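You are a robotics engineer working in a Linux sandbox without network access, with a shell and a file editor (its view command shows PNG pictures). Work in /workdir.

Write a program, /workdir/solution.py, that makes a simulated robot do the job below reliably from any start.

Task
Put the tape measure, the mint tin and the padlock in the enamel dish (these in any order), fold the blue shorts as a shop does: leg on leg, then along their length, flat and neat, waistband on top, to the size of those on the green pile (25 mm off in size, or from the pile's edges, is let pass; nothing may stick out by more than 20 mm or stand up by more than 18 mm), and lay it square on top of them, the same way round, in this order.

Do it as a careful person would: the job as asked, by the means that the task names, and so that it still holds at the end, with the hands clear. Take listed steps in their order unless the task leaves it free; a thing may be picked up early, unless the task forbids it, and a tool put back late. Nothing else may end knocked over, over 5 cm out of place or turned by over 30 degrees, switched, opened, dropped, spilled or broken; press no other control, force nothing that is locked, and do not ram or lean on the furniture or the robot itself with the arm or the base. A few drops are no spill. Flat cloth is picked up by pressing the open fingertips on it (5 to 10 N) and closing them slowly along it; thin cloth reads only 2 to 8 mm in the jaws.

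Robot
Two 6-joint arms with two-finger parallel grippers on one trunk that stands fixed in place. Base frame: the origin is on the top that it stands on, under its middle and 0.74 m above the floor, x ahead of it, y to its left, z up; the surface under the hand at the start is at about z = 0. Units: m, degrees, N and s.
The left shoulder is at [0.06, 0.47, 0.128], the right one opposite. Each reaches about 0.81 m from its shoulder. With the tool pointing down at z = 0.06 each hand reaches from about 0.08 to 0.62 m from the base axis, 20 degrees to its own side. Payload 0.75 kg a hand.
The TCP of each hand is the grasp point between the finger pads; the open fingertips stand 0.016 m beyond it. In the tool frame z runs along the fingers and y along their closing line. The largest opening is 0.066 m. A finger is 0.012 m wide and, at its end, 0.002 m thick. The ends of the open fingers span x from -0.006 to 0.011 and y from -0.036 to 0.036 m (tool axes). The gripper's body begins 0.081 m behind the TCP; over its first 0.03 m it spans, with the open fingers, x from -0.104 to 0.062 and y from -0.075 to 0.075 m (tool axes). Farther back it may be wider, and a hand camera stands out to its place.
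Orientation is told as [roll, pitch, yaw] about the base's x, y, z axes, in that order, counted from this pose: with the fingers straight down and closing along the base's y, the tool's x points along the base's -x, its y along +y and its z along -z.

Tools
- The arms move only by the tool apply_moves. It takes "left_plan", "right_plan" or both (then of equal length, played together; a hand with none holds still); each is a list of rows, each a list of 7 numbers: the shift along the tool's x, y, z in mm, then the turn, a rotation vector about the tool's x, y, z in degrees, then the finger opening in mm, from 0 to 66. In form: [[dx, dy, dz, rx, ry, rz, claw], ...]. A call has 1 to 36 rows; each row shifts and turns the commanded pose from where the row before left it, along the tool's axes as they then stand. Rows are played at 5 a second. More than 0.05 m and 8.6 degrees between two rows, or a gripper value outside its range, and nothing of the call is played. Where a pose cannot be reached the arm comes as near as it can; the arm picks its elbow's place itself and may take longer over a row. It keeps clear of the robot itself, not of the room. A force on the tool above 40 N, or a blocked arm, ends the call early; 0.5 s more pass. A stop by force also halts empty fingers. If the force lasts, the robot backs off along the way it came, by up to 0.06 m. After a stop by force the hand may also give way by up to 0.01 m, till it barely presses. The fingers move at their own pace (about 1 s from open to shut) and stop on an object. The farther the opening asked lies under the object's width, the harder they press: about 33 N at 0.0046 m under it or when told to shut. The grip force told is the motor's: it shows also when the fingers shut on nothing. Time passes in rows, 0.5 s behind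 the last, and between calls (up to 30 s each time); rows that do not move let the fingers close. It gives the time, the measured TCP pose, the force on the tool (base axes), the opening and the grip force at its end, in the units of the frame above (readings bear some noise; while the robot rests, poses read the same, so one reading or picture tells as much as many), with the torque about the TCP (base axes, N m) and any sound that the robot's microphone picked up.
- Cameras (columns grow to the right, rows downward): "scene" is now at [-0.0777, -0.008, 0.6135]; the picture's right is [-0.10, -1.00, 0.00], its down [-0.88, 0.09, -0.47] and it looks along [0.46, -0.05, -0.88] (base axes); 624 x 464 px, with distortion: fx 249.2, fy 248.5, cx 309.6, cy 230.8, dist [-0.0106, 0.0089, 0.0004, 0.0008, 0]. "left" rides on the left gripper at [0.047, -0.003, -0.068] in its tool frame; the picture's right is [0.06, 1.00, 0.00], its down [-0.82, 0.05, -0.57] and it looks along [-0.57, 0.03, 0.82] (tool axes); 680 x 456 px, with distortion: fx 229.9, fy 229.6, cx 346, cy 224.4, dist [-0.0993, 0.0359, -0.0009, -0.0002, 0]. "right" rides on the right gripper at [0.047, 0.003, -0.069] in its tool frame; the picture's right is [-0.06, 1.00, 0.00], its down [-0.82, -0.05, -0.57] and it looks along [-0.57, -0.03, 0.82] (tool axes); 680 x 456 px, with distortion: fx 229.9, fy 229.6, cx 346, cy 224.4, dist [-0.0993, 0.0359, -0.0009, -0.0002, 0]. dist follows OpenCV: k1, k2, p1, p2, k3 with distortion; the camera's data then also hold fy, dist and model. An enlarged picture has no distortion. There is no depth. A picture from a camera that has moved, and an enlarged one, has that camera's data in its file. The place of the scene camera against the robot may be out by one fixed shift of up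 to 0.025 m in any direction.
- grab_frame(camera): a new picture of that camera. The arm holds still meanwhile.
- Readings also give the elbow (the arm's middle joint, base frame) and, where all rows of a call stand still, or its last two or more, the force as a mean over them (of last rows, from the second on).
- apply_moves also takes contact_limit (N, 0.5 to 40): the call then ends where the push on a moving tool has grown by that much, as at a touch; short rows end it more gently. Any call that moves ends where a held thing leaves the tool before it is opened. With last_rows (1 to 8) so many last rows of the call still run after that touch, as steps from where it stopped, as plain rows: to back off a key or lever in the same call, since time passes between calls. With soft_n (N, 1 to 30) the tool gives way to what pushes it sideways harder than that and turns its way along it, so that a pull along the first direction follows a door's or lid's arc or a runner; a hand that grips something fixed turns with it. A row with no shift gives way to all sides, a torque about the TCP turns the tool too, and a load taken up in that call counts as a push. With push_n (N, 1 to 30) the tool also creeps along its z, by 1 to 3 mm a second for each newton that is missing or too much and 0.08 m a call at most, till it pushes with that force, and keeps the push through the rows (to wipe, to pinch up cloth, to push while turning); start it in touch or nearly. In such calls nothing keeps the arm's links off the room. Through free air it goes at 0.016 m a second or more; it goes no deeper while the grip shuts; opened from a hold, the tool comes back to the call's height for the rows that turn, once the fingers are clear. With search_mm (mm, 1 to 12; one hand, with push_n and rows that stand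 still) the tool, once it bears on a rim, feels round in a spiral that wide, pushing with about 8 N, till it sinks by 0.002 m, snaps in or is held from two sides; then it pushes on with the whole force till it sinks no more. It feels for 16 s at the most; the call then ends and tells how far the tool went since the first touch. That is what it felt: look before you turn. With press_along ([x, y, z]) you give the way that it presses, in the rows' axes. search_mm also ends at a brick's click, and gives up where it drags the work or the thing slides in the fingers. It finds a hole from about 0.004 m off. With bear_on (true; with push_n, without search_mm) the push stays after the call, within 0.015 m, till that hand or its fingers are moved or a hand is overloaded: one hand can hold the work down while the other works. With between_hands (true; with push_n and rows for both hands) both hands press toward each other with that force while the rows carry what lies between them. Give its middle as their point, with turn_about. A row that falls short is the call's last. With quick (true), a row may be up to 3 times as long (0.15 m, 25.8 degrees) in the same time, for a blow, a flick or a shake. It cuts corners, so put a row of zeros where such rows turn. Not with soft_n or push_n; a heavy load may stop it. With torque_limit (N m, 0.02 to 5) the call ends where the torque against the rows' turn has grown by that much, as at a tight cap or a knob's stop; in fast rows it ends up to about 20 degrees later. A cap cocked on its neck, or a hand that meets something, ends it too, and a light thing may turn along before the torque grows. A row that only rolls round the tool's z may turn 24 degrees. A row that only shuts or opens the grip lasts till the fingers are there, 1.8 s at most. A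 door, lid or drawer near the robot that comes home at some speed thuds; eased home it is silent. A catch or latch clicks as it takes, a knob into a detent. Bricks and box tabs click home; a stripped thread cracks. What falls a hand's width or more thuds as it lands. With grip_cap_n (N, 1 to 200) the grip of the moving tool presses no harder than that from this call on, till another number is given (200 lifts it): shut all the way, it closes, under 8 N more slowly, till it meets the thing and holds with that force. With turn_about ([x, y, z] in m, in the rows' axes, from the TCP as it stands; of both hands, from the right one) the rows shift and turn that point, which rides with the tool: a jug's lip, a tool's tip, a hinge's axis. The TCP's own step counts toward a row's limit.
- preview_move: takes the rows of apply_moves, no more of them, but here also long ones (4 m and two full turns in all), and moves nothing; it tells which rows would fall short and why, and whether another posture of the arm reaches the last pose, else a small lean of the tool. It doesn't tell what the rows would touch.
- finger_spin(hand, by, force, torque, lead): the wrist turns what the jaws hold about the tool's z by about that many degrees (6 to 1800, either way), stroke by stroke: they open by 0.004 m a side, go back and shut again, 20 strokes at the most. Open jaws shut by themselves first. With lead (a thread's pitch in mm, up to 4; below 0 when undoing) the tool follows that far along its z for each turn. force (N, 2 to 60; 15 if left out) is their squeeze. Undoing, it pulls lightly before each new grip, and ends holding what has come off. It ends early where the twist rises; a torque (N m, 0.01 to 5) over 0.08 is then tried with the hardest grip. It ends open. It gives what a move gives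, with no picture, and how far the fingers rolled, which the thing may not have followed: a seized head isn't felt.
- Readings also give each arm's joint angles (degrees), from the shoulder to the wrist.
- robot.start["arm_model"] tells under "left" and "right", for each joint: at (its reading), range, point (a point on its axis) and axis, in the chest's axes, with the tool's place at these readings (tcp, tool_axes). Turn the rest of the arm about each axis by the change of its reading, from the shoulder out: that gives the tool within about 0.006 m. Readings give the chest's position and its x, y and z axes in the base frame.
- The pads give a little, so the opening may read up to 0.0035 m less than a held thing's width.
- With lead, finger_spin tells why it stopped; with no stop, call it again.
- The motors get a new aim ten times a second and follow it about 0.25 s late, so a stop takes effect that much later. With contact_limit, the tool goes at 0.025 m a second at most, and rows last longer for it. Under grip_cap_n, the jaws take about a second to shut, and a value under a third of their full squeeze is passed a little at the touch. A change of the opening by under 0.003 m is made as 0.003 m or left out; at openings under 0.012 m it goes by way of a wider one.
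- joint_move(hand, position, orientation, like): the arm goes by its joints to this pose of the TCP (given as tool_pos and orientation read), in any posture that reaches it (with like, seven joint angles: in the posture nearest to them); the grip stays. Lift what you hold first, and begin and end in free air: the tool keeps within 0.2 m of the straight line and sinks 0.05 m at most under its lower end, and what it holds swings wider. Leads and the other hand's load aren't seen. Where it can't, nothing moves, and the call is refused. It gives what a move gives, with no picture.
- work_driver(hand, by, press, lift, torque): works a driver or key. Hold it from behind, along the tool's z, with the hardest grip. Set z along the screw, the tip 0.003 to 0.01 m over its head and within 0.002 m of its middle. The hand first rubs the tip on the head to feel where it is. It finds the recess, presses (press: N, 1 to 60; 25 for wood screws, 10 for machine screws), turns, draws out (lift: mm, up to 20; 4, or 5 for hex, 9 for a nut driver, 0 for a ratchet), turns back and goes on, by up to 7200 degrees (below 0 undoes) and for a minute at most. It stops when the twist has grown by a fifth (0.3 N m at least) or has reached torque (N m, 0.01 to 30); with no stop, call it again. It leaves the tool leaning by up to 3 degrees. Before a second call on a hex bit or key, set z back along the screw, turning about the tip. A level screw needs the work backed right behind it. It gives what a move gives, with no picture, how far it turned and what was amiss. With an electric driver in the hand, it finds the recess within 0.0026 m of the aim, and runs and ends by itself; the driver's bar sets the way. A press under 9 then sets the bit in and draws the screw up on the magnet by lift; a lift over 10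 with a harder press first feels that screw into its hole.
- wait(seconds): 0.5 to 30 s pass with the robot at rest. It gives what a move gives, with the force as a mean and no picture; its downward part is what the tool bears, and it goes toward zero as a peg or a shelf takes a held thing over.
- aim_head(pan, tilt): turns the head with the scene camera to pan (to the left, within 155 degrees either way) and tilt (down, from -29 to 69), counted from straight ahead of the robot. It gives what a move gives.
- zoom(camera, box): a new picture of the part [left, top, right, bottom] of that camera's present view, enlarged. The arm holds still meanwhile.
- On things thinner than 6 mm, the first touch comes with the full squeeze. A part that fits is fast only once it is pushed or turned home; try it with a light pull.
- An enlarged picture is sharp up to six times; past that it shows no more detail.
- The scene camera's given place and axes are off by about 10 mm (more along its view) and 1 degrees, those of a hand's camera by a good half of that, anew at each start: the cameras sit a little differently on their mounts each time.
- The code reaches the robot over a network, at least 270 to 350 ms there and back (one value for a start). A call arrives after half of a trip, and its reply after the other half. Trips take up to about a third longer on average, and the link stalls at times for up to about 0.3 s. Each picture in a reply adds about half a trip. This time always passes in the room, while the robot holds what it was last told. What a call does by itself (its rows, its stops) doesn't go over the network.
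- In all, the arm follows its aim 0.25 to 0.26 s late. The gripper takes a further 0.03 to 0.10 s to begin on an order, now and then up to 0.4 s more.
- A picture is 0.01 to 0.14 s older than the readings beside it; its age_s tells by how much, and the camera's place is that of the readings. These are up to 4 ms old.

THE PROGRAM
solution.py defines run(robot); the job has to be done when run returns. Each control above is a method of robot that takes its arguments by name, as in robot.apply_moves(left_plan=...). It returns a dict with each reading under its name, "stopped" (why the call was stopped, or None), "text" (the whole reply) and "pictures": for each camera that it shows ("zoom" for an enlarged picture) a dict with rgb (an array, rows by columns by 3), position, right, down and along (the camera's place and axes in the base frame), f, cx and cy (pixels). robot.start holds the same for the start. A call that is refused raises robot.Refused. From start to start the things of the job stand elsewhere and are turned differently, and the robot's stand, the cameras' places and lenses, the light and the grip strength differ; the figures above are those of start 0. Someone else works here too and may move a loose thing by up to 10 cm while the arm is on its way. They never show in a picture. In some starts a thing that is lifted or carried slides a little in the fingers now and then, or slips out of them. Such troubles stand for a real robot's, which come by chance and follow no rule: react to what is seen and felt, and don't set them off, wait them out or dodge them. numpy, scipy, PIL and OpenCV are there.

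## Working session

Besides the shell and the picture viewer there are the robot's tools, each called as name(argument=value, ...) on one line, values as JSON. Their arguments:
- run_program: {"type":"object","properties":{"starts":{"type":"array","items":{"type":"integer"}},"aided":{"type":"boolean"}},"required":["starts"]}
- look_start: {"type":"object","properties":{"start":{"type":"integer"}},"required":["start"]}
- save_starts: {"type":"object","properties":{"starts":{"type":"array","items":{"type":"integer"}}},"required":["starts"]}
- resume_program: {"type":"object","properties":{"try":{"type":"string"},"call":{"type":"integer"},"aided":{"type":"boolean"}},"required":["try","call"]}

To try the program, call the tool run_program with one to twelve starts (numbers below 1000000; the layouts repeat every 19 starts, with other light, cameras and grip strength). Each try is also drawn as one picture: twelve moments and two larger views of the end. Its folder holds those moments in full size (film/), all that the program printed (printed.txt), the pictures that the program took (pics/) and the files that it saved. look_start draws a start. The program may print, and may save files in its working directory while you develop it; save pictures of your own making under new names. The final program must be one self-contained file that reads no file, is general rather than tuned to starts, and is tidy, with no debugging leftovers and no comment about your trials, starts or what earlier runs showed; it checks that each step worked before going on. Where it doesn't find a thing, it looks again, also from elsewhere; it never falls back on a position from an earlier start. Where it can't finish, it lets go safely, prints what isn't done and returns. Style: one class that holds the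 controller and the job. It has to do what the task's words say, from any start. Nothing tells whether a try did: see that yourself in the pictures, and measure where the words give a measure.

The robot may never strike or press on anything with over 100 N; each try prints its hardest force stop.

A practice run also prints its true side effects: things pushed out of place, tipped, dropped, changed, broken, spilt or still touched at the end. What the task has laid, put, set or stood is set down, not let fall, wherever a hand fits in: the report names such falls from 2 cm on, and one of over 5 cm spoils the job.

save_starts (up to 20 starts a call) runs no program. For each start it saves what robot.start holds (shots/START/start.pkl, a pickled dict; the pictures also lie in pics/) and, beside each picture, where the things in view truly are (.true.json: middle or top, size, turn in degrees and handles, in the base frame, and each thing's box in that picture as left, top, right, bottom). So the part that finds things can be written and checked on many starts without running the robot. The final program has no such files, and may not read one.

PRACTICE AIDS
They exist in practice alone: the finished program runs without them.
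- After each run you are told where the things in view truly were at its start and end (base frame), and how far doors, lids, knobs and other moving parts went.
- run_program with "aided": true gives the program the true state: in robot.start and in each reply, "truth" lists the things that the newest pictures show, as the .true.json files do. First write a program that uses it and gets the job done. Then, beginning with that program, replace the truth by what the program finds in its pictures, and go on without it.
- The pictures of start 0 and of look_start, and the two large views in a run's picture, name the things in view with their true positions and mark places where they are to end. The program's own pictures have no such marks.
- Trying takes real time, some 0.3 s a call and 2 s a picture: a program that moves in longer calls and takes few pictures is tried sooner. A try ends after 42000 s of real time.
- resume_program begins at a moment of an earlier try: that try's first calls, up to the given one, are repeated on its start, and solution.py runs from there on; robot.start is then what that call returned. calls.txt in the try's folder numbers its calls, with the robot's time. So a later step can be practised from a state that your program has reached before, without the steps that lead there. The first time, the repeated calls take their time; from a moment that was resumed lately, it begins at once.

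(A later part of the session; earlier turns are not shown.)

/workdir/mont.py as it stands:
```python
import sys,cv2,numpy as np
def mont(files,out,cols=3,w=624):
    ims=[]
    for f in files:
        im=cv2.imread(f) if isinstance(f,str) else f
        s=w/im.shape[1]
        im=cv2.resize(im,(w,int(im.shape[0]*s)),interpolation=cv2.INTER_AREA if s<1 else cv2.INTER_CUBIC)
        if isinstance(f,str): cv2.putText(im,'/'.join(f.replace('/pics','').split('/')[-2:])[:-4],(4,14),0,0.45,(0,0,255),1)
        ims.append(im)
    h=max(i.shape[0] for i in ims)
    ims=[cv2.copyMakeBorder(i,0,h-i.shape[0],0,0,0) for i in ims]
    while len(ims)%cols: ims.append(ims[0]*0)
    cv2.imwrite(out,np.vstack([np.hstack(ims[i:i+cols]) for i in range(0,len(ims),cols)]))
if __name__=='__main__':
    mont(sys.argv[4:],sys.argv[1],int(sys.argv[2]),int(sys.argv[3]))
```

```bash
cd /workdir && cat src/40_cloth.py src/90_run.py
```

```text
    # ---- Handling cloth ----

    def holds(self, hand):
        return self.claw[hand] == 0 and self.width(hand) > 0.0003

    def tip(self, hand):
        point, axes = self.aim[hand]
        return point + TIP * axes[:, 2]

    def floor(self, point):
        """The height of what the cloth lies on at a point."""
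        return PILE_TOP if depth_in(placed(FOLDED, self.pile), point) > -0.008 else 0.0

    def can_pinch(self, hand, point):
        """Whether a point is within reach, on the table and clear of the dish and the robot."""
        return (distance(point, SHOULDER[hand][:2]) < 0.74 and 0.05 < point[0] < self.far_edge - 0.02
                and min(distance(point, SHOULDER[h][:2]) for h in HANDS) > 0.15
                and distance(point, 0) > 0.11 and self.inset(point, self.dish) < -0.03)

    def bend(self, hand, point, axes):
        """How far the wrist is bent downward, in radians."""
        twist, bend = self.joints(hand, point, axes)[3:5]
        return bend * np.cos(twist)

    def easy(self, hand, point, axes):
        """Whether the arm reaches a pose with its wrist well bent, so that it cannot flip."""
        return self.slack(hand, point, axes) > 0.002 and 0.3 < self.bend(hand, point, axes) < 2.0

    def reaching(self, hand, tip, yaw, lean=0):
        """The pose with the fingertips at a point whose outward lean is nearest to the one wanted."""
        out = self.outward(hand, tip)
        turns = [tool_axes(yaw, a, out) for a in sorted(range(0, 126, 3), key=lambda a: abs(a - lean))]
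        poses = [(tip - TIP * axes[:, 2], axes) for axes in turns]
        farthest = max((pose for pose in poses if self.bend(hand, *pose) > 0.13),
                       key=lambda pose: self.slack(hand, *pose), default=poses[0])
        return next((pose for pose in poses if self.easy(hand, *pose)), farthest)

    def level_pinch(self, hand, tip, yaw, pitch=0):
        """The pose nearest to this yaw and pitch that puts both fingertips level about a point."""
        out = self.outward(hand, tip)
        for turn in out + np.linspace(1, 0, 16) * np.clip(wrap(yaw - out), -135, 135):
            for slant in sorted(range(0, 49, 3), key=lambda a: abs(a - pitch)):
                axes = self.pitched(turn, slant)
                if self.easy(hand, tip - TIP * axes[:, 2], axes):
                    return tip - TIP * axes[:, 2], axes
        return self.reaching(hand, tip, out, 48)

    def yaw(self, hand):
        """The turn of a hand about the vertical, apart from its lean."""
        quaternion = Rot.from_matrix(self.aim[hand][1] @ FINGERS_DOWN).as_quat()
        return wrap(2 * bearing(quaternion[[3, 2]]))

    @staticmethod
    def lean_apart(tips):
        """The lean that keeps the grippers' bodies clear of each other."""
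        return min(220 * (0.32 - distance(*tips)), 39) if len(tips) == 2 else 0

    def holding_at(self, stop):
        """The leg that takes the hands to {hand: (fingertip point, yaw)}."""
        lean = self.lean_apart([tip for tip, _ in stop.values()])
        return {h: (*self.reaching(h, np.array(tip), yaw, lean), None) for h, (tip, yaw) in stop.items()}

    def carry(self, *legs, speed=0.22, **options):
        """Move with the cloth in hand, and make sure that it still is."""
        arrived = self.move(*[leg | {"speed": speed} for leg in legs], **options)
        if not all(self.holds(h) for h in HANDS if h in legs[0]):
            raise Setback("the cloth slipped")
        if not arrived:
            raise Setback(self.reading["stopped"] or "an arm fell short")

    def follow_push(self, hand, way):
        """Bring the aim up to date after the hand has crept along a direction."""
        point = self.pose(hand)[0]
        lead = self.aim[hand][0] - point
        self.aim[hand] = (point + np.clip(lead + (0.004 - lead @ way) * way, -0.011, 0.011), self.aim[hand][1])

    def pinch(self, grips, opening=44, thickness=0.004, pitch=0):
        """Press the open fingertips on the cloth at {hand: (point, yaw)} and shut them; False if one is empty."""
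        tips = {h: at(point - 0.003 * heading(self.outward(h, point)), self.floor(point) + thickness)
                for h, (point, _) in grips.items()}
        pitch = max(pitch, self.lean_apart([tips.get(h, self.tip(h)) for h in HANDS]))
        poses = {h: self.level_pinch(h, tips[h], grips[h][1], pitch) for h in grips}
        above = {h: (point + 0.05 * UP - 0.034 * axes[:, 2], axes, opening) for h, (point, axes) in poses.items()}
        down = {h: (point, None, None) for h, (point, _) in poses.items()}
        if not self.move(*self.leaving(grips), above | {"speed": 0.24}, down | {"speed": 0.14}):
            raise Setback("the way to the cloth was blocked")
        press = unit(sum(-UP @ axes for _, axes in poses.values()))
        shut = {h: (None, None, 0) for h in grips}
        done = self.move({h: (None, None, None) for h in grips} | {"rows": 2}, shut, push_n=7, press_along=press.tolist())
        if done:
            for hand, (_, axes) in poses.items():
                self.follow_push(hand, axes @ press)
        else:
            self.move(shut)
        return all(self.holds(h) for h in grips)

    def take(self, grips, edge, **how):
        """Pinch the cloth; a hand that comes up empty tries again, farther inside the outline."""
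        for _ in range(3):
            if self.pinch(grips, **how):
                return
            grips = {h: (max(point + 0.012 * heading(np.arange(0, 360, 15)).T, key=lambda p: depth_in(edge, p)), yaw)
                     for h, (point, yaw) in grips.items() if not self.holds(h)}
            how["opening"] = 56
        raise Setback("the fingers came up empty")

    def let_go(self):
        """Lay whatever cloth is still held up across the middle of the table and clear the hands away."""
        holding = [h for h in HANDS if self.holds(h) and self.tip(h)[2] > 0.15][:1]
        self.park(*[h for h in HANDS if h not in holding])
        for hand in holding:
            route = [(0.36, -0.06, 0.62), (0.35, 0.06, 0.34), (0.30, 0.17, 0.05)]
            self.move(*[self.holding_at({hand: ((x, SPREAD_LANE + y * SIDE[hand], z), -70 * SIDE[hand])})
                        for x, y, z in route])
            self.park(hand)

    # ---- Seeing cloth ----

    def edge_in(self, pic):
        """The outline of the largest blue patch, taken to lie on the table and over the pile."""
        shapes = outlines(colour_mask(pic["rgb"], "blue"))
        if not shapes or area(shapes[0]) < 400:
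            return None
        pile, points = placed(FOLDED, self.pile), on_plane(pic, shapes[0], 0.005)
        for z in np.linspace(0, PILE_TOP, 7)[1:]:
            raised = on_plane(pic, shapes[0], z + 0.005)
            borne = np.array([depth_in(pile, p) > 1.3 * (z - PILE_TOP) - 0.015 for p in raised])
            points[borne] = raised[borne]
        return resampled(ndimage.gaussian_filter1d(points, 1.2, axis=0, mode="wrap"))

    def survey(self):
        """The outline of the blue shorts."""
        for _ in range(2):
            edge = self.edge_in(self.frame("scene"))
            if edge is not None:
                low, high = edge.min(0) - 0.04, edge.max(0) + 0.04
                middle = (low + high) / 2
                edge = self.edge_in(self.look(at(middle, self.floor(middle)), *(high - low) / 2))
            if edge is not None:
                return edge
            self.let_go()
        raise Unfinished("the blue shorts were not found")

    def find_pile(self):
        """The place of the green pile, from the far and near rims of its silhouette."""
        for look in range(2):
            pic = self.look((0.37, 0.50, 0), 0.25, 0.33) if look == 0 else self.frame("scene")
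            shapes = outlines(colour_mask(pic["rgb"], "olive"))
            if shapes and area(on_plane(pic, shapes[0])) > 0.6 * area(FOLDED):
                break
        else:
            raise Unfinished("the green pile was not found")
        ways = heading(np.arange(0, 360, 10))
        reach = np.minimum(*[(on_plane(pic, shapes[0], z) @ ways).max(0) for z in (0.004, PILE_TOP - 0.003)])
        (origin, yaw), _ = fit_shape(resampled(on_plane(pic, shapes[0], PILE_TOP / 2)), FOLDED)
        fit = least_squares(lambda p: (placed(FOLDED, (p[:2], p[2])) @ ways).max(0) - reach, [*origin, yaw],
                            loss="soft_l1", f_scale=0.003, x_scale=[0.01, 0.01, 3])
        self.pile = fit.x[:2], fit.x[2]

    @staticmethod
    def stitching(pic, edge, deep):
        """How clearly the waistband's two rows of stitches run beside each point of an edge."""
        shade = np.log(cv2.GaussianBlur(pic["raw"]["rgb"].astype(np.float32).mean(2), (0, 0), 0.9) + 5)
        strip = np.array([[(a, b) for b in np.arange(-0.021, 0.022, 0.0015)] for a in np.arange(0, 0.070, 0.001)])
        best = np.zeros(len(edge))
        for turn in (-14, -7, 0, 7, 14):
            across = turned(deep, turn)
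            grid = edge[:, None, None] + np.einsum("abk,nkj->nabj", strip, np.stack([across, turned(across, 90)], 1))
            pixels = project(pic, np.insert(grid, 2, 0.005, axis=3))
            tone = ndimage.map_coordinates(shade, pixels.T[::-1], order=1, mode="nearest").reshape(grid.shape[:3])
            tone = ndimage.uniform_filter1d(tone, 5, axis=2)
            before, after = np.roll(tone, 3, 1), np.roll(tone, -3, 1)
            groove = np.clip(np.minimum(before, after) - tone, -0.01, 0.04)
            groove[ndimage.maximum_filter1d(abs(before - after), 7, axis=1) > 0.22] = -0.01
            line = ndimage.maximum_filter1d(groove, 3, axis=1).mean(2)
            line -= np.maximum(np.median(line[:, 8:64], axis=1), 0)[:, None]
            second = ndimage.maximum_filter1d(line, 13, axis=1)
            best = np.maximum(best, np.minimum(line[:, 9:26], second[:, 39:56]).max(1))
        return best

    def stitching_along(self, edge):
        """Look closely for stitches along all of an edge."""
        score, deep, unseen = np.zeros(len(edge)), inward(edge, 5), np.ones(len(edge), bool)
        while unseen.sum() > 12:
            rest = edge[unseen]
            first = rest[np.argmax(rest[:, 1])]
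            part = unseen & (abs(edge - first) < (0.26, 0.26)).all(1)
            covered = np.vstack([edge[part], edge[part] + 0.06 * deep[part]])
            low, high = covered.min(0) - 0.02, covered.max(0) + 0.02
            score[part] = self.stitching(self.look(at((low + high) / 2, 0), *(high - low) / 2), edge[part], deep[part])
            unseen &= ~part
        return score

    def find_waistband(self, edge):
        """The two ends of the straight stretch of the outline along which the waistband runs."""
        size = len(edge)
        total = np.cumsum(np.tile(np.minimum(self.stitching_along(edge), 0.016) - 0.007, 2))
        merit, first, count = max((total[i + n] - total[i], i, n) for i in range(size) for n in range(10, 100))
        if merit < 0.15:
            return None
        edge = np.roll(edge, size // 2 - first - count // 2, 0)
        seed = edge[size // 2 - count // 2:][:count]
        own = within(edge, (seed.mean(0), bearing(seed[count // 2:].mean(0) - seed[:count // 2].mean(0))))
        stretches = ndimage.label(abs(own[:, 1]) < 0.04)[0]
        straight = stretches == stretches[size // 2]
        return [edge[straight][np.argmax(own[straight] @ (end, -1))] for end in (-1, 1)]

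    # ---- Spreading ----

    def abreast(self, x, z, span, lane=SPREAD_LANE):
        return self.holding_at({h: ((x, lane + SIDE[h] * span / 2, z), -90 * SIDE[h]) for h in HANDS})

    def span(self):
        return distance(*map(self.tip, HANDS))

    def stretch(self, *legs):
        """Carry the cloth while the hands creep apart until it is taut."""
        turns = [(h, leg[h][1]) for leg in legs for h in HANDS]
        apart = unit(sum(SIDE[h] * axes[1] for h, axes in turns))
        self.carry(*legs, push_n=TENSION, press_along=apart.tolist())
        for hand in HANDS:
            self.follow_push(hand, self.aim[hand][1] @ apart)

    def hang(self):
        """Raise both hands and part them until the cloth is taut; gives how far it hangs down."""
        x, z = 0.40, 0.52
        rise = {h: (at(self.tip(h), 0.14), self.yaw(h)) for h in HANDS}
        self.carry(self.holding_at(rise), self.abreast(x, z, self.span()))
        for gain in (0.055, 0.10, 0.14, 0.14):
            before = self.span()
            gain = min(gain, WIDEST - before)
            if gain > 0.03:
                self.stretch(self.abreast(x, z, before) | {"rows": gain / (CREEP * TENSION * ROW_S)})
            if self.span() < before + 0.75 * gain:
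                break
        pic, drops = self.frame("scene"), np.arange(0, LENGTH - 0.012, 0.005)
        across = SPREAD_LANE + np.linspace(-0.4, 0.4, 21) * self.span()
        pixels = project(pic, [(x, y, z - drop) for y in across for drop in drops])
        blue = ndimage.map_coordinates(colour_mask(pic["rgb"], "blue"), pixels.T[::-1], order=0)
        return drops[blue.reshape(len(across), -1).any(0)].max(initial=0.2)

    def lay_out(self, drop):
        """Sweep the hanging cloth onto the table, drawing it toward the robot."""
        span, near = self.span(), np.clip(0.54 - drop, NEAR, 0.18)
        far = min(0.61, near + drop + 0.16)
        route = [(far, drop + 0.03), (far - 0.05, drop - 0.01), (far - 0.13, drop - 0.04), (near + 0.09, 0.10)]
        self.carry(*[self.abreast(x, z, span) for x, z in route], self.abreast(near, 0.015, min(span, 0.52)))
        self.park(*HANDS)

    def lay_flat(self):
        """Lower the shorts by the waist behind the table and draw them over its edge, which opens the legs."""
        span, lane, edge = self.span(), self.folding_lane(), self.far_edge
        self.carry(self.abreast(0.68, 0.50, span - 0.02, 0), self.abreast(edge + 0.10, 0.30, span - 0.02, 0),
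                   self.abreast(edge + 0.06, 0.07, span - 0.01, lane))
        self.stretch(*[self.abreast(x, z, span, lane) for x, z in COMB(edge)])
        self.carry(*[self.abreast(x, z, self.span(), lane) for x, z in [(NEAR + 0.08, 0.11), (NEAR, 0.009)]])
        self.park(*HANDS)

    def share_out(self, points):
        """Two points as a grip for each hand, facing each other; None if the hands cannot take them."""
        for left, right in sorted([points, points[::-1]], key=lambda pair: pair[1][1]):
            if self.can_pinch("left", left) and self.can_pinch("right", right) and unit(left - right)[1] > -0.3:
                return {"left": (left, bearing(right - left)), "right": (right, bearing(left - right))}
        return None

    def end_grips(self, ends):
        """Grips just inside both ends of a run of the outline, or as near to them as the hands reach."""
        along, length = bearing(ends[1] - ends[0]), distance(*ends)
        for first, last in sorted(product(np.arange(0.02, 0.2, 0.03), repeat=2), key=sum):
            grips = self.share_out(placed([(first, 0.02), (length - last, 0.02)], (ends[0], along)))
            if grips and length - first - last > 0.11:
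                return grips
        return None

    def wide_grips(self, edge, band):
        """Grips far apart: on the legs if the waistband shows, else across the table or aslant."""
        deep = inward(edge, 8)[::3]
        spots = edge[::3]
        inside = spots + deep * (0.03 + 0.016 * np.maximum(-deep[:, :1], 0))
        apart = distance(spots[:, None], spots)
        if band:
            bonus = distance(spots[:, None], np.linspace(*band)).min(1)
            merit = apart + 1.2 * (bonus[:, None] + bonus)
        elif self.last_hold:
            merit = apart + 4 * spots[:, :1]
        else:
            merit = (spots @ heading(75))[:, None] + spots @ heading(-75)
        reached = np.array([any(self.can_pinch(h, p) for h in HANDS) and depth_in(edge, p) > 0.018 for p in inside])
        pairs = np.argwhere(reached[:, None] & reached & (apart > 0.17))
        return next(filter(None, (self.share_out(inside[pair]) for pair in sorted(pairs, key=lambda p: -merit[p[0], p[1]]))), None)

    def fetch(self, edge):
        """Bring cloth that only one hand reaches back to the middle of the table."""
        spots = [(h, p) for h in HANDS for p in edge + 0.04 * inward(edge, 8) if self.can_pinch(h, p)]
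        if not spots:
            raise Unfinished("the blue shorts are out of reach")
        hand, point = min(spots, key=lambda spot: distance(spot[1], (0.33, 0.1 * SIDE[spot[0]])))
        self.take({hand: (point, self.outward(hand, point))}, edge, thickness=0.012)
        self.carry(self.holding_at({hand: (at(point, 0.3), self.yaw(hand))}))
        self.let_go()

    def spread(self, edge):
        """One round of taking a better hold, letting the shorts hang out and laying them down.

        A hold by both legs leaves the waistband flat at the far side, and a hold by its ends lays all flat.
        """
        nearly_flat = area(edge) > 0.78 * area(FLAT) and fit_shape(edge, FLAT)[1] < 0.11
        if nearly_flat or self.last_hold == "waist":
            band = [edge[np.argmax(edge @ (-1, 0.6 * side))] for side in (1, -1)]
        else:
            band = area(edge) > 0.27 * area(FLAT) and self.find_waistband(edge)
        enough = 0.17 if self.last_hold == "legs" else 0.27
        grips = (nearly_flat or band and (band[1] - band[0])[1] > enough) and self.end_grips(band)
        hold = "waist" if grips else "legs" if band else "any"
        grips, self.last_hold = grips or self.wide_grips(edge, band), None
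        if not grips:
            return self.fetch(edge)
        self.take(grips, edge, **({} if hold == "waist" else {"opening": 54, "thickness": 0.010}))
        drop = self.hang()
        if hold == "waist" and 0.27 < self.span() < 0.41 and drop > 0.42:
            self.lay_flat()
        else:
            self.lay_out(drop)
        self.last_hold = hold

    # ---- Folding and stacking ----

    def folding_lane(self):
        """Where the middle of the shorts is to lie, so that no pinch falls on the pile's side."""
        return 0.135 if self.floor((NEAR + FOLD_AT - 0.016, 0.37)) else 0.11

    @staticmethod
    def sides_at(edge, place, along):
        """How far to the right and to the left the cloth reaches, this far from the waist."""
        own = within(edge, place)
        across = own[abs(own[:, 0] - along) < 0.008, 1]
        if not len(across):
            raise Setback("the shorts do not lie as expected")
        return across.min(), across.max()

    def fold_legs(self, edge, place):
        """Roll the right half onto the left one, by its waist corner and its side seam."""
        for thigh in np.arange(0.40, 0.25, -0.01):
            if self.can_pinch("left", placed((thigh, self.sides_at(edge, place, thigh)[0] + 0.020), place)):
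                break
        ways = {}
        for hand, along in (("right", 0.024), ("left", thigh)):
            right, left = self.sides_at(edge, place, along)
            ways[hand] = placed([(along, right + 0.020), (along, left - 0.034)], place)
        yaws = {h: place[1] - 90 * SIDE[h] for h in HANDS}
        self.take({h: (ways[h][0], yaws[h]) for h in HANDS}, edge, pitch=42)
        legs = []
        for angle in np.linspace(0, np.pi, 7)[1:]:
            share = (1 - np.cos(angle)) / 2
            tips = {h: at(a + share * (b - a), 0.014 + 0.17 * distance(a, b) * np.sin(angle) + share * self.floor(b))
                    for h, (a, b) in ways.items()}
            legs.append({h: (*self.level_pinch(h, tips[h], yaws[h], 45), None) for h in HANDS})
        self.carry(*legs, speed=0.15)
        self.park(*HANDS)

    def plan_pull(self, place, grips):
        """The cost, grip and path of the best way to pull the folded shorts onto the pile."""
        plans = []
        for grip in grips:
            start, goal = placed(grip, place), placed(grip, self.pile)
            ahead = bearing(grip - DRAG_CENTRE)
            for bow in np.linspace(-0.24, 0.24, 7):
                path = [(start + goal) / 2 + bow * turned(goal - start, 90), goal]
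                misses = placed(FOLDED, dragged(place, grip, path)) - placed(FOLDED, self.pile)
                path[1] = goal - (misses.min(0) + misses.max(0)) / 2
                cost = distance(placed(FOLDED, dragged(place, grip, path)), placed(FOLDED, self.pile)).max()
                for count, (a, b) in enumerate(zip([start] + path, path)):
                    lag = abs(wrap(bearing(b - a) - ahead - dragged(place, grip, path[:count])[1]))
                    cost += distance(a, b) * (0.05 + 0.02 * (lag / 55) ** 6)
                plans.append((cost, grip, path))
        return min(plans, key=lambda plan: plan[0])

    def plan_landing(self, grips):
        """Where both hands can lay the folded shorts with their leading corners on the pile."""
        plans = []
        pulls = [np.array([v, np.interp(v, *SIDE_SEAM.T) - 0.02]) for v in (0.12, 0.18, 0.25)]
        for out, reach, yaw in product(range(54, 63, 2), (0.75, 0.79), range(-25, 11, 5)):
            place = SHOULDER["right"][:2] + reach * heading(out) - turned(grips["right"], yaw), yaw
            first = {h: placed(grips[h] - (FOLD_AT + RUN_UP, 0), place) for h in HANDS}
            hanging = placed(np.linspace((-RUN_UP, 0), (-RUN_UP, FOLDED[:, 1].max())), place)
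            if (first["right"][0] > 0.115 and distance(first["right"], SHOULDER["right"][:2]) < 0.775
                    and distance(first["left"], SHOULDER["left"][:2]) > 0.16
                    and distance(hanging, SHOULDER["left"][:2]).min() > 0.11):
                short = np.maximum(0.03 - within(placed(FOLDED[[1, 4, 6]], place), self.pile)[:, 1], 0)
                plans.append((self.plan_pull(place, pulls)[0] + 0.4 * short.sum(), place))
        return min(plans, key=lambda plan: plan[0])[1]

    def fold_across(self, edge, place):
        """Lift the shorts by the line of the second fold and lay them doubled, partly on the pile."""
        right, left = self.sides_at(edge, place, FOLD_AT)
        pile = placed(FOLDED, self.pile)
        for inset in np.arange(0.028, 0.07, 0.005):
            grips = {"right": np.array([FOLD_AT, right + 0.024]), "left": np.array([FOLD_AT, left - inset])}
            if not -0.024 < depth_in(pile, placed(grips["left"], place)) < 0.010:
                break
        landing = self.plan_landing(grips)
        self.take({h: (placed(grips[h], place), place[1] - 90 * SIDE[h]) for h in HANDS}, edge, thickness=0.006)

        def over(spot, back, z):
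            return self.holding_at({h: (at(placed(grips[h] - (back, 0), spot), z), spot[1] - 90 * SIDE[h])
                                    for h in HANDS})

        self.carry(over(place, 0.01, 0.15), over(place, 0.10, FOLD_AT + 0.07),
                   over(landing, FOLD_AT + RUN_UP, FOLD_AT + 0.05), over(landing, FOLD_AT - 0.04, FOLD_AT),
                   over(landing, 0.05, 0.09), over(landing, 0, PILE_TOP + 0.012), speed=0.16)
        self.park(*HANDS)

    def square_up(self, edge, place):
        """Pull the folded shorts by the point of their edge that brings them best onto the pile."""
        fold = within(edge, place)[:, 0].max() - 0.02
        right, left = self.sides_at(edge, place, fold - 0.015)
        grips = [(v, np.interp(v, *SIDE_SEAM.T) - 0.022) for v in np.arange(0.115, 0.24, 0.02)]
        grips += [(fold, u) for u in np.linspace(right + 0.025, left - 0.028, 5)]
        grips += [(v, right + 0.035) for v in (0.15, 0.20)]
        _, grip, path = self.plan_pull(place, np.array(grips))
        yaw = place[1] - (90 if grip[0] == fold else 0)
        self.take({"left": (placed(grip, place), yaw)}, edge, opening=50, thickness=0.014)
        turn = dragged(place, grip, path)[1] - place[1]
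        self.carry(*[self.holding_at({"left": (at(point, PILE_TOP + 0.018), yaw + turn * count / 2)})
                     for count, point in enumerate([placed(grip, place)] + path)], speed=0.08)
        self.park("left")

    def advance(self):
        """Look at the shorts and do the next thing that they need; True once they lie on the pile."""
        edge = self.survey()
        place, misfit = fit_shape(edge, FOLDED)
        if misfit < 0.04:
            if distance(placed(FOLDED, place), placed(FOLDED, self.pile)).max() < 0.018:
                return True
            return self.square_up(edge, place)
        place, misfit = fit_shape(edge, LEG_ON_LEG)
        if misfit < 0.045:
            return self.fold_across(edge, place)
        place, misfit = fit_shape(edge, FLAT)
        if misfit < 0.05:
            return self.fold_legs(edge, place)
        return self.spread(edge)

    def stack_shorts(self):
        self.find_pile()
        for _ in range(30):
            try:
                if self.advance():
                    return
            except Setback as setback:
                print(f"Looking at the shorts again: {setback}.")
                self.let_go()
        raise Unfinished("the shorts did not come out neat")

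    def run(self):
        steps = {"the things into the dish": self.fill_dish, "the shorts folded and on the pile": self.stack_shorts}
        try:
            self.calibrate()
            for name, step in list(steps.items()):
                step()
                del steps[name]
        except (Unfinished, self.robot.Refused) as problem:
            self.let_go()
            print(f"Not done: {', '.join(steps)} ({problem}).")


def run(robot):
    Job(robot).run()
```

```bash
cd /workdir && cat src/30_things.py; cat sol015.py; cat dev.py; cat pick.py; cat vw.py; cat brief.sh
```

```text
    # ---- The small things ----

    @staticmethod
    def fit_box(pic, outline, size, radius, floor=0.0):
        """Middle, turn and misfit of the lying rounded box whose silhouette has this outline."""
        angles = np.arange(0, 360, 7.5)
        ways = heading(angles).T
        reach = np.minimum(*[(on_plane(pic, outline, floor + z) @ ways.T).max(0)
                             for z in (0.002, size[2] - 0.001)])
        fits = []
        for yaw in range(0, 180, 2):
            model = np.abs(heading(angles - yaw)).T @ (np.array(size[:2]) / 2 - radius) + radius
            middle = 2 * (reach - model) @ ways / len(ways)
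            rest = reach - model - ways @ middle
            fits.append((np.hypot(rest.std(), 0.5 * rest.mean()), yaw, middle))
        misfit, yaw, middle = min(fits, key=lambda fit: fit[0])
        return middle, yaw, misfit

    @staticmethod
    def shackle_turn(pic, middle, yaw):
        """The padlock's turn, such that its shackle points a quarter turn further on."""
        patch = [(a, b) for a in np.linspace(-0.012, 0.012, 13) for b in np.linspace(0.026, 0.042, 9)]
        colour = pic["rgb"].max(2) - pic["rgb"].min(2)
        detail = ndimage.gaussian_gradient_magnitude(pic["rgb"][..., 1], 1.0)
        detail[ndimage.maximum_filter(colour, 7) > 0.25] = 0

        def steel(turn):
            pixels = project(pic, [at(p, 0.008) for p in middle + turned(patch, turn)])
            return np.median(ndimage.map_coordinates(detail, pixels.T[::-1], order=1))

        return max((yaw + quarter for quarter in range(0, 360, 90)), key=steel)

    @staticmethod
    def inset(points, dish):
        """How far inside the dish's rim these points lie."""
        return (np.array(DISH_SIZE[:2]) / 2 - np.abs(turned(points - dish[0], -dish[1]))).min(-1)

    def boxes(self, pic, name, dish):
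        """Matches for a thing outside the dish, the best first."""
        colour, size, radius = LOOKS[name]
        mask = colour_mask(pic["rgb"], colour)
        fits = []
        for outline in outlines(mask)[:30]:
            middle, yaw, misfit = self.fit_box(pic, outline, size, radius)
            inside = cv2.fillPoly(np.zeros_like(mask), [cv2.convexHull(outline)], 1) > 0
            labelled = mask[inside].mean() < 0.84
            if (0 < middle[0] < self.far_edge and abs(middle[1]) < 0.6 and misfit < 0.2 * size[0]
                    and (colour != "yellow" or labelled == (name == "tape measure"))
                    and (dish is None or self.inset(middle, dish) < 0.014)):
                fits.append((middle, yaw, misfit / size[0]))
        return sorted(fits, key=lambda fit: fit[2])

    def locate(self, name, dish=None):
        """Search the table for a thing and measure its middle and turn in a close picture."""
        for attempt, (side, tolerance) in enumerate([(-0.28, 0.06), (-0.28, 0.2), (0.2, 0.2)]):
            if attempt == 1:
                self.step("right", (0.20, -0.58, 0.36))
            for rough, _, _ in self.boxes(self.look((0.38, side, 0), 0.30, 0.32), name, dish)[:2]:
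                pic = self.look(at(rough, 0), 0.12, 0.12)
                for middle, yaw, misfit in self.boxes(pic, name, dish)[:1]:
                    if misfit < tolerance:
                        return middle, self.shackle_turn(pic, middle, yaw) if name == "padlock" else yaw
        for point in [(0.50, -0.35, 0.18), (0.50, -0.15, 0.18), (0.32, -0.18, 0.18), (0.34, -0.47, 0.18)]:
            self.step("right", point, self.natural("right", point, 5))
            pic = self.frame("right")
            for middle, yaw, _ in self.boxes(pic, name, dish)[:1]:
                return middle, self.shackle_turn(pic, middle, yaw) if name == "padlock" else yaw
        raise Unfinished(f"the {name} was not found")

    def inspect_dish(self, last_yaw):
        """The dish's middle and turn, and the area that each colour covers in it."""
        middle, yaw = self.locate("dish")
        dish = middle, last_yaw + wrap(yaw - last_yaw, 180)
        pic = self.look(at(middle, 0), 0.12, 0.12)
        covered = {}
        for colour in ("yellow", "mint"):
            shapes = [on_plane(pic, outline, 0.015) for outline in outlines(colour_mask(pic["rgb"], colour))]
            covered[colour] = sum(area(s) for s in shapes if self.inset(s.mean(0), dish) > 0.014)
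        return dish, covered

    def still_below(self, name, middle):
        """Whether the right hand's camera sees the thing where it was measured."""
        pic = self.frame("right")
        colour, size, radius = LOOKS[name]
        places = [self.fit_box(pic, outline, size, radius)[0]
                  for outline in outlines(colour_mask(pic["rgb"], colour))[:3]]
        return any(np.linalg.norm(place - middle) < 0.025 for place in places)

    def settle(self, hand, point):
        """Take out the sideways error that the joints' friction leaves; gives the shift."""
        shift = at(point - self.pose(hand)[0], 0)
        self.step(hand, self.aim[hand][0] + shift)
        return at(self.aim[hand][0] - point, 0)

    def plan_grip(self, name, middle, yaw, dish, slot, slot_yaw):
        """The tool's axes for taking a thing and for setting it down."""
        out, slot_out = self.outward("right", middle), self.outward("right", slot)
        choices = []
        for extra in range(0, 360, 90 if name == "tape measure" else 180):
            take = out + wrap(yaw + 90 + extra - out)
            lean = self.lean_to_reach("right", at(middle, 0.055), take, 20)
            if lean is None:
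                continue
            fingers = middle + np.outer([-0.036, 0.036], heading(take + 90))
            cost = 1e4 * max(0, 0.012 + self.inset(fingers, dish).max()) + 10 * abs(lean[1])
            for flip in [extra] if name == "padlock" else [0, 180]:
                put = slot_out + wrap(slot_yaw + 90 + flip - slot_out)
                choices.append((cost + max(abs(take - out), abs(put - slot_out)), take, put, *lean))
        if not choices:
            raise Unfinished(f"the {name} is out of reach")
        return min(choices)[1:]

    def carry_to_dish(self, name, middle, yaw, dish):
        """One try at moving a thing to its place in the dish."""
        hand = "right"
        along, across, slot_yaw = SLOTS[name]
        slot = dish[0] + turned((along, across), dish[1])
        take, put, pitch, roll = self.plan_grip(name, middle, yaw, dish, slot, dish[1] + slot_yaw)
        opening = min(66, 1000 * LOOKS[name][1][0] + 22)
        grip = TIP + 0.003 + opening / 2000 * abs(np.sin(np.radians(roll)))
        high = grip + 0.040
        out = self.outward(hand, middle)
        nearer = -heading(out) * np.clip(0.05 - self.slack(hand, at(middle, 0.055), self.pitched(take, pitch, roll)), 0, 1)
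        self.move({hand: (at(middle + 1.5 * nearer, 0.14), self.pitched((out + take) / 2, 0), opening)},
                  {hand: (at(middle + 0.5 * nearer, 0.10), self.pitched(take, pitch, roll), None)},
                  {hand: (at(middle, 0.055), None, None)})
        shift = self.settle(hand, at(middle, 0))
        if not self.still_below(name, middle):
            return
        if not self.step(hand, at(middle, grip) + shift, speed=0.06) or self.pose(hand)[0][2] > grip + 0.011:
            return
        self.step(hand, claw=0, rows=4)
        if self.width(hand) < 0.012:
            self.step(hand, claw=opening)
            return
        carried = self.move({hand: (at(middle + 0.1 * nearer, high + 0.012), None, None), "speed": 0.1},
                            {hand: (at((middle + slot) / 2, high + 0.004), self.pitched((take + put) / 2, pitch), None)},
                            {hand: (at(slot, high), self.pitched(put, pitch), None), "speed": 0.12})
        if carried:
            shift = self.settle(hand, at(slot, 0))
            if self.width(hand) > 0.012:
                self.step(hand, at(slot, grip + DISH_FLOOR - 0.001) + shift, speed=0.06)
        self.step(hand, claw=1000 * self.width(hand) + 8, rows=2)

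    def fill_dish(self):
        """Move each thing, again if need be, until it shows in the dish."""
        dish, covered = self.inspect_dish(0)
        for name in SLOTS:
            colour, size, _ = LOOKS[name]
            enough = covered[colour] + 0.6 * size[0] * size[1]
            for _ in range(6):
                self.carry_to_dish(name, *self.locate(name, dish), dish)
                self.park("right")
                dish, covered = self.inspect_dish(dish[1])
                if covered[colour] > enough:
                    break
            else:
                raise Unfinished(f"the {name} could not be put in the dish")
        self.dish = dish

import sys; sys.path.insert(0,'/workdir')
from dev import *
import job
class Stop(Exception): pass
class Dev(Job):
    def stitching_along(self,edge):
        n=self.robot.n; real=super().stitching_along(edge)
        pickle.dump(dict(edge=edge,real=real,truth=self.robot.truth['blue shorts'],ok=True,calls=(n,self.robot.n)),open(f'band{n}.pkl','wb'))
        return real
    def lay_flat(s):
        s.flat+=1
        if not(s.flat==2 and s.k%2): return super().lay_flat()
        span,lane=s.span(),s.folding_lane(); log('  plain lay')
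        s.carry(*[s.abreast(x,z,span,lane) for x,z in[(.61,.495),(.56,.455),(.48,.425),(.225,.1),(.135,.009)]]); s.park(*HANDS)
    def advance(self):
        edge=self.survey(); log('  area',round(area(edge)/area(FLAT),2))
        if time.time()-self.robot.t0>6000: raise Stop('time')
        fits=[fit_shape(edge,s) for s in (FLAT,LEG_ON_LEG,FOLDED)]; log('  fits',[(np.round(p[0],3),round(p[1]),round(m,3)) for p,m in fits])
        tols=[.045+.015*self.flat,.08 if self.stage==1 else .045,.07 if self.stage>=2 else .02]
        for k,action in enumerate((self.fold_legs,self.fold_across,self.square_up)):
            place,misfit=fits[k]
            if misfit<tols[k]:
                if k==2:
                    err=distance(placed(FOLDED,place),placed(FOLDED,self.pile)).max(); log('  err',err)
                    if err<.018: return True
                    self.pulls+=1
                    if self.pulls>3: raise Stop('pulls')
                self.stage=k+1; action(edge,place); return False
        if self.stage: raise Stop('regress')
        self.rounds+=1
        if self.rounds>7: raise Stop('rounds')
        self.spread(edge); log('  hold',self.last_hold)
    def hang(s):
        d=super().hang(); log('  span %.3f'%s.span()); return d
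trace(Dev,'hang','find_waistband','plan_landing','folding_lane','wide_grips','end_grips')
def run(robot):
    j=make(Dev,robot); k=j.k=[57,58,59,61,62,64,66,67,68,69,71,75].index(j.start_no)
    job.TENSION=(7,5,7)[k%3]; log('variant',job.TENSION,k%2)
    j.flat=j.stage=j.pulls=j.rounds=0
    try: j.run()
    except Stop as e: log('STOP',e); print('STOP',e)
    except Exception: log(traceback.format_exc()); print(traceback.format_exc()[-300:])
    log('pile',j.pile)
"""dev wrapper: logs calls, truth and method results"""
import sys, time, pickle, numpy as np, functools, traceback, os
np.set_printoptions(precision=4,suppress=True,linewidth=220,legacy='1.25')
from job import *
class Spy:
    def __init__(s,robot):
        s._r=robot; s.Refused=robot.Refused; s.start=robot.start; s.t0=time.time(); s.n=0; s.truth={}; s.f=open('calls.pkl','wb'); s.job=None; s.t=0
        s._truth(s.start)
    def _truth(s,r):
        for t in r.get('truth',[]):
            if t['name']!='folded green shorts' or t['centre'][2]>.016: s.truth[t['name']]=t
    def __getattr__(s,name):
        def call(**kw):
            r=getattr(s._r,name)(**kw); s.n+=1; s._truth(r); s.t=r.get('time',s.t)
            pics=sorted(p for p in os.listdir('pics') if p.endswith('png')) if r['pictures'] else []
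            pickle.dump(dict(n=s.n,name=name,kw=kw,reply={k:v for k,v in r.items() if k!='pictures'},aim=dict(s.job.aim),state={k:v for k,v in vars(s.job).items() if k not in("robot","reading","overview")},pic=pics[-1] if pics else None,cam=s.job.camera_error),s.f); s.f.flush()
            who=[f.name for f in traceback.extract_stack() if f.filename.endswith(('job.py','solution.py')) and f.name not in('move','play','step','look','frame')][-1]
            if name=='apply_moves':
                for h in HANDS:
                    if h+'_plan' in kw:
                        p=np.array(r[h+'_tool_pos'])
                        log(f"#{s.n} {r['time']:.1f}|{time.time()-s.t0:.0f} {who} {h[0]} p={np.round(p,3)} e={np.round((p-s.job.aim[h][0])*1000)} F={r[h+'_contact_force']} w={r[h+'_grip_width']*1000:.1f}",r['stopped'] or '')
            elif pics:
                t=s.truth.get('blue shorts'); s.pic=pics[-1]
                log(f"#{s.n} {who} {pics[-1]}",(t['own_corners'],t['neck'],t['lies_open'],t['top_z']) if t and t['top_z']!=.089 else '')
            return r
        return call
LOG=None
def log(*a):
    global LOG
    LOG=LOG or open('log.txt','w'); print(*a,file=LOG,flush=True)
def trace(cls,*names):
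    for n in names:
        def w(f,n=n):
            @functools.wraps(f)
            def g(self,*a,**k):
                r=f(self,*a,**k); log('  >',n,[x for x in a if isinstance(x,str)],str(r)[:300].replace('\n',' ')); return r
            return g
        setattr(cls,n,w(getattr(cls,n)))
def make(cls,robot):
    spy=Spy(robot); j=cls(spy); spy.job=j; j.start_no=int(os.getcwd().split('start')[-1].split('_')[0]); return j
def calls(d):
    out=[]
    with open(d+'/calls.pkl','rb') as f:
        while True:
            try: out.append(pickle.load(f))
            except EOFError: return out
"""dev: montage of given calls' pictures: pick.py out cols w run start#call ..."""
import sys,re,cv2,numpy as np
from mont import mont
out,cols,w,run=sys.argv[1:5]; ims=[]
for a in sys.argv[5:]:
    s,n=a.split('#'); d=f'runs/{run}_start{s}'
    m=re.search(rf'^#{n} (\w+) (\d+_\w+.png)',open(d+'/log.txt').read(),re.M); im=cv2.imread(f'{d}/pics/{m[2]}')
    if m[1]=='hang' and 'scene' in m[2]: im=im[:300,110:510]
    im=np.clip(im*(210/np.percentile(im,90)),0,255).astype(np.uint8); k=min(640/im.shape[1],480/im.shape[0]); im=cv2.resize(im,None,fx=k,fy=k,interpolation=cv2.INTER_AREA if k<1 else cv2.INTER_CUBIC)
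    o=np.zeros((480,640,3),np.uint8); o[:im.shape[0],:im.shape[1]]=im[:480,:640]; cv2.putText(o,a,(4,22),0,.8,(0,0,255),2); ims.append(o)
mont(ims,out,int(cols),int(w))
"""dev: load a run's picture with its calibration, top views"""
import json,cv2,numpy as np,glob
from dev import *
class J0(Job):
    def __init__(s,err): s.camera_error=err
def loadpic(d,name,err=None):
    if err is None: err=calls(d)[-1]['cam']
    f=f'{d}/pics/{name}'
    raw={k:(np.array(v) if isinstance(v,list) else v) for k,v in json.load(open(f[:-4]+'.json')).items()}
    raw['rgb']=cv2.imread(f)[...,::-1].copy(); j=J0(err)
    return j.balanced(j.picture(raw,'left' not in name and 'right' not in name))
def top(pic,x0,x1,y0,y1,res=.001,z=0,grid=.1,gain=1):
    xs=np.arange(x1,x0,-res); ys=np.arange(y1,y0,-res); X,Y=np.meshgrid(xs,ys,indexing='ij')
    u=project(pic,np.c_[X.ravel(),Y.ravel(),np.full(X.size,z)]).reshape(*X.shape,2).astype(np.float32)
    im=cv2.remap(pic['raw']['rgb'][...,::-1].copy(),u[...,0],u[...,1],cv2.INTER_CUBIC)
    im=np.clip(im*float(gain),0,255).astype(np.uint8)
    if grid:
        for x in np.arange(np.ceil(x0/grid)*grid,x1,grid):
            r=int(round((x1-x)/res)); cv2.putText(im,f'{x:.2f}',(0,r),0,.4,(0,0,255))
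            for y in np.arange(np.ceil(y0/grid)*grid,y1,grid):
                c=int(round((y1-y)/res)); cv2.drawMarker(im,(c,r),(0,0,255),0,7)
        for y in np.arange(np.ceil(y0/grid)*grid,y1,grid): cv2.putText(im,f'{y:.2f}',(int((y1-y)/res),len(xs)-4),0,.4,(0,0,255))
    return im
for d in runs/$1_*; do echo "== ${d##*start} $(grep variant $d/log.txt)"; grep -E "^  (area|span|hold|err|plain)|STOP" $d/log.txt | sed -E 's/([0-9]\.[0-9]{3})[0-9]+/\1/g; s/  +/ /g' | tr '\n' ' ' | sed 's/ area/| a/g; s/  */ /g; s/span/s/g; s/hold //g'; echo; done
```

```bash
cd /workdir && export OMP_NUM_THREADS=1 OPENBLAS_NUM_THREADS=1 && python pick.py v/a.png 3 620 015 62#104 62#112 62#120 66#134 66#144 66#152 58#127 58#135 58#143 && sed -n '/^#96 /,/^#130 /p' runs/015_start62/log.txt | cut -c1-330
```

```text
#96 hang 118_scene.png ([[0.427, -0.232, 0.05], [0.387, 0.263, 0.033], [0.392, 0.223, 0.512], [0.386, -0.151, 0.503]], [0.385, 0.042, 0.517], 0.13, 0.517)
  span 0.362
  > hang [] 0.465
  > folding_lane [] 0.11
#97 178.2|2233 carry l p=[0.645 0.279 0.074] e=[-14.  -8. -11.] F=[-8.1, -0.6, -1.8] w=0.9 
#97 178.2|2233 carry r p=[ 0.639 -0.072  0.07 ] e=[-16.   0. -12.] F=[-7.7, -1.5, -1.5] w=2.8 
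#98 181.3|2316 carry l p=[0.315 0.288 0.193] e=[-5. -3. -3.] F=[3.3, -11.8, 0.4] w=0.6 
#98 181.3|2316 carry r p=[ 0.311 -0.071  0.186] e=[ -9.   0. -10.] F=[5.0, 13.5, -1.0] w=2.8 
#99 183.4|2396 carry l p=[0.134 0.29  0.033] e=[-1. -3.  8.] F=[1.4, -10.6, 1.2] w=0.6 
#99 183.4|2396 carry r p=[ 0.13  -0.073  0.031] e=[-5.  0.  6.] F=[0.9, 11.4, 1.9] w=2.8 
#100 185.5|2444 park l p=[0.13  0.306 0.125] e=[-5. 13. -5.] F=[-0.7, 0.8, -2.1] w=35.7 
#100 185.5|2444 park r p=[ 0.128 -0.088  0.119] e=[ -7. -14. -11.] F=[0.0, 0.1, -2.2] w=35.7 
  hold waist
#103 survey 126_scene.png ([[0.555, -0.231, 0.007], [0.603, 0.345, 0.004], [0.125, 0.28, 0.012], [0.115, -0.082, 0.01]], [0.113, 0.105, 0.002], 0.94, 0.027)
#104 survey 127_zoom.png ([[0.555, -0.231, 0.007], [0.603, 0.345, 0.004], [0.125, 0.28, 0.012], [0.115, -0.082, 0.01]], [0.113, 0.105, 0.002], 0.94, 0.027)
  area 0.96
  fits [(array([0.109, 0.095]), -4, 0.014), (array([ 0.192, -0.129]), 30, 0.233), (array([ 0.178, -0.021]), 2, 0.215)]
#105 199.0|2498 pinch l p=[ 0.395 -0.172  0.02 ] e=[5. 1. 5.] F=[-4.2, 7.1, 10.5] w=44.0 
#105 199.0|2498 pinch r p=[ 0.123 -0.088  0.018] e=[ 2. -3. -1.] F=[2.0, 0.6, 4.0] w=40.9 
#106 202.1|2587 pinch l p=[ 0.385 -0.176  0.02 ] e=[-4. -3.  5.] F=[-0.1, -2.3, 8.4] w=2.5 
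#106 202.1|2587 pinch r p=[ 0.128 -0.088  0.017] e=[ 6. -3. -2.] F=[3.5, -1.4, 9.9] w=4.3 
#107 207.7|2782 carry l p=[0.419 0.311 0.03 ] e=[ -6. -13.   5.] F=[-3.0, -3.8, 7.8] w=2.5 
#107 207.7|2782 carry r p=[0.164 0.23  0.02 ] e=[21. -7. -5.] F=[0.7, -6.3, 4.6] w=4.3 
#108 210.8|2890 park l p=[0.421 0.323 0.118] e=[ -4.  -1. -12.] F=[-0.4, 0.4, -1.7] w=35.7 
#108 210.8|2890 park r p=[0.144 0.233 0.091] e=[  1.  -5. -39.] F=[0.5, 0.2, -2.4] w=36.3 
#111 survey 135_scene.png ([[0.438, 0.156, 0.019], [0.601, 0.346, 0.005], [0.129, 0.28, 0.011], [0.151, 0.251, 0.036]], [0.111, 0.116, 0.011], 0.45, 0.05)
#112 survey 136_zoom.png ([[0.438, 0.156, 0.019], [0.601, 0.346, 0.005], [0.129, 0.28, 0.011], [0.151, 0.251, 0.036]], [0.111, 0.116, 0.011], 0.45, 0.05)
  area 0.45
  fits [(array([0.156, 0.3  ]), -34, 0.283), (array([0.107, 0.105]), -6, 0.026), (array([0.197, 0.185]), -33, 0.097)]
  > plan_landing [] (array([0.223 , 0.2319]), -20)
#113 222.7|3004 pinch l p=[0.41  0.324 0.022] e=[3. 2. 1.] F=[-0.7, 2.5, 9.1] w=44.3 
#113 222.7|3004 pinch r p=[0.389 0.115 0.015] e=[ 2. -1. -5.] F=[0.1, -0.7, 5.0] w=43.4 
#114 229.1|3430 pinch l p=[0.41  0.322 0.022] e=[ 3. -1.  2.] F=[0.5, -0.4, 7.9] w=5.6 
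#114 229.1|3430 pinch r p=[0.387 0.118 0.013] e=[ 0.  1. -6.] F=[-1.2, -3.2, 7.1] w=5.3 
#115 236.7|3840 carry l p=[0.55  0.366 0.05 ] e=[-8.  3. -7.] F=[-4.3, 1.9, 0.7] w=4.7 
#115 236.7|3840 carry r p=[0.483 0.174 0.035] e=[-10.   2. -15.] F=[-3.8, -4.1, 1.8] w=2.2 
#116 239.0|3955 park l p=[0.553 0.366 0.11 ] e=[ -5.   3. -20.] F=[0.1, -0.2, -3.2] w=35.7 
#116 239.0|3955 park r p=[0.489 0.169 0.092] e=[ -3.  -1. -38.] F=[-0.2, 0.0, -2.2] w=36.0 
#119 survey 145_scene.png ([[0.509, 0.276, 0.002], [0.321, 0.206, 0.002], [0.258, 0.292, 0.001], [0.315, 0.402, 0.022]], [0.246, 0.236, 0.04], 0.34, 0.07)
#120 survey 146_zoom.png ([[0.509, 0.276, 0.002], [0.321, 0.206, 0.002], [0.258, 0.292, 0.001], [0.315, 0.402, 0.022]], [0.246, 0.236, 0.04], 0.34, 0.07)
  area 0.37
  fits [(array([0.286, 0.148]), 32, 0.256), (array([0.274, 0.023]), 31, 0.106), (array([0.221, 0.247]), -37, 0.053)]
  err 0.45499005515470153
#121 249.2|4024 pinch l p=[0.431 0.343 0.028] e=[ 0.  1. -2.] F=[0.2, 0.3, 1.6] w=48.7 
#122 251.7|4279 pinch l p=[0.434 0.345 0.02 ] e=[  3.   2. -10.] F=[0.5, 1.6, 11.7] w=0.0 
#123 254.8|4498 pinch l p=[0.429 0.334 0.03 ] e=[1. 3. 0.] F=[1.2, 0.0, 2.4] w=56.1 
#124 257.7|4714 pinch l p=[0.43  0.332 0.018] e=[  2.   1. -12.] F=[-2.3, 1.5, 12.9] w=0.0 
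#125 260.6|4945 pinch l p=[0.425 0.321 0.029] e=[-0.  2. -1.] F=[0.8, -0.3, 1.8] w=56.1 
#126 263.6|5254 pinch l p=[0.427 0.32  0.019] e=[  2.   1. -11.] F=[0.0, 0.6, 9.2] w=4.0 
#127 270.2|5482 carry l p=[0.304 0.635 0.065] e=[ 1. -4. -1.] F=[4.0, -0.6, 0.6] w=3.7 
#128 272.5|5540 park l p=[0.3   0.636 0.121] e=[-2. -4. -9.] F=[-0.2, -0.7, -2.1] w=35.7 
#130 survey 158_scene.png ([[0.45, 0.469, 0.075], [0.404, 0.303, 0.002], [0.202, 0.353, 0.001], [0.27, 0.516, 0.04]], [0.301, 0.465, 0.033], 0.33, 0.078)
```

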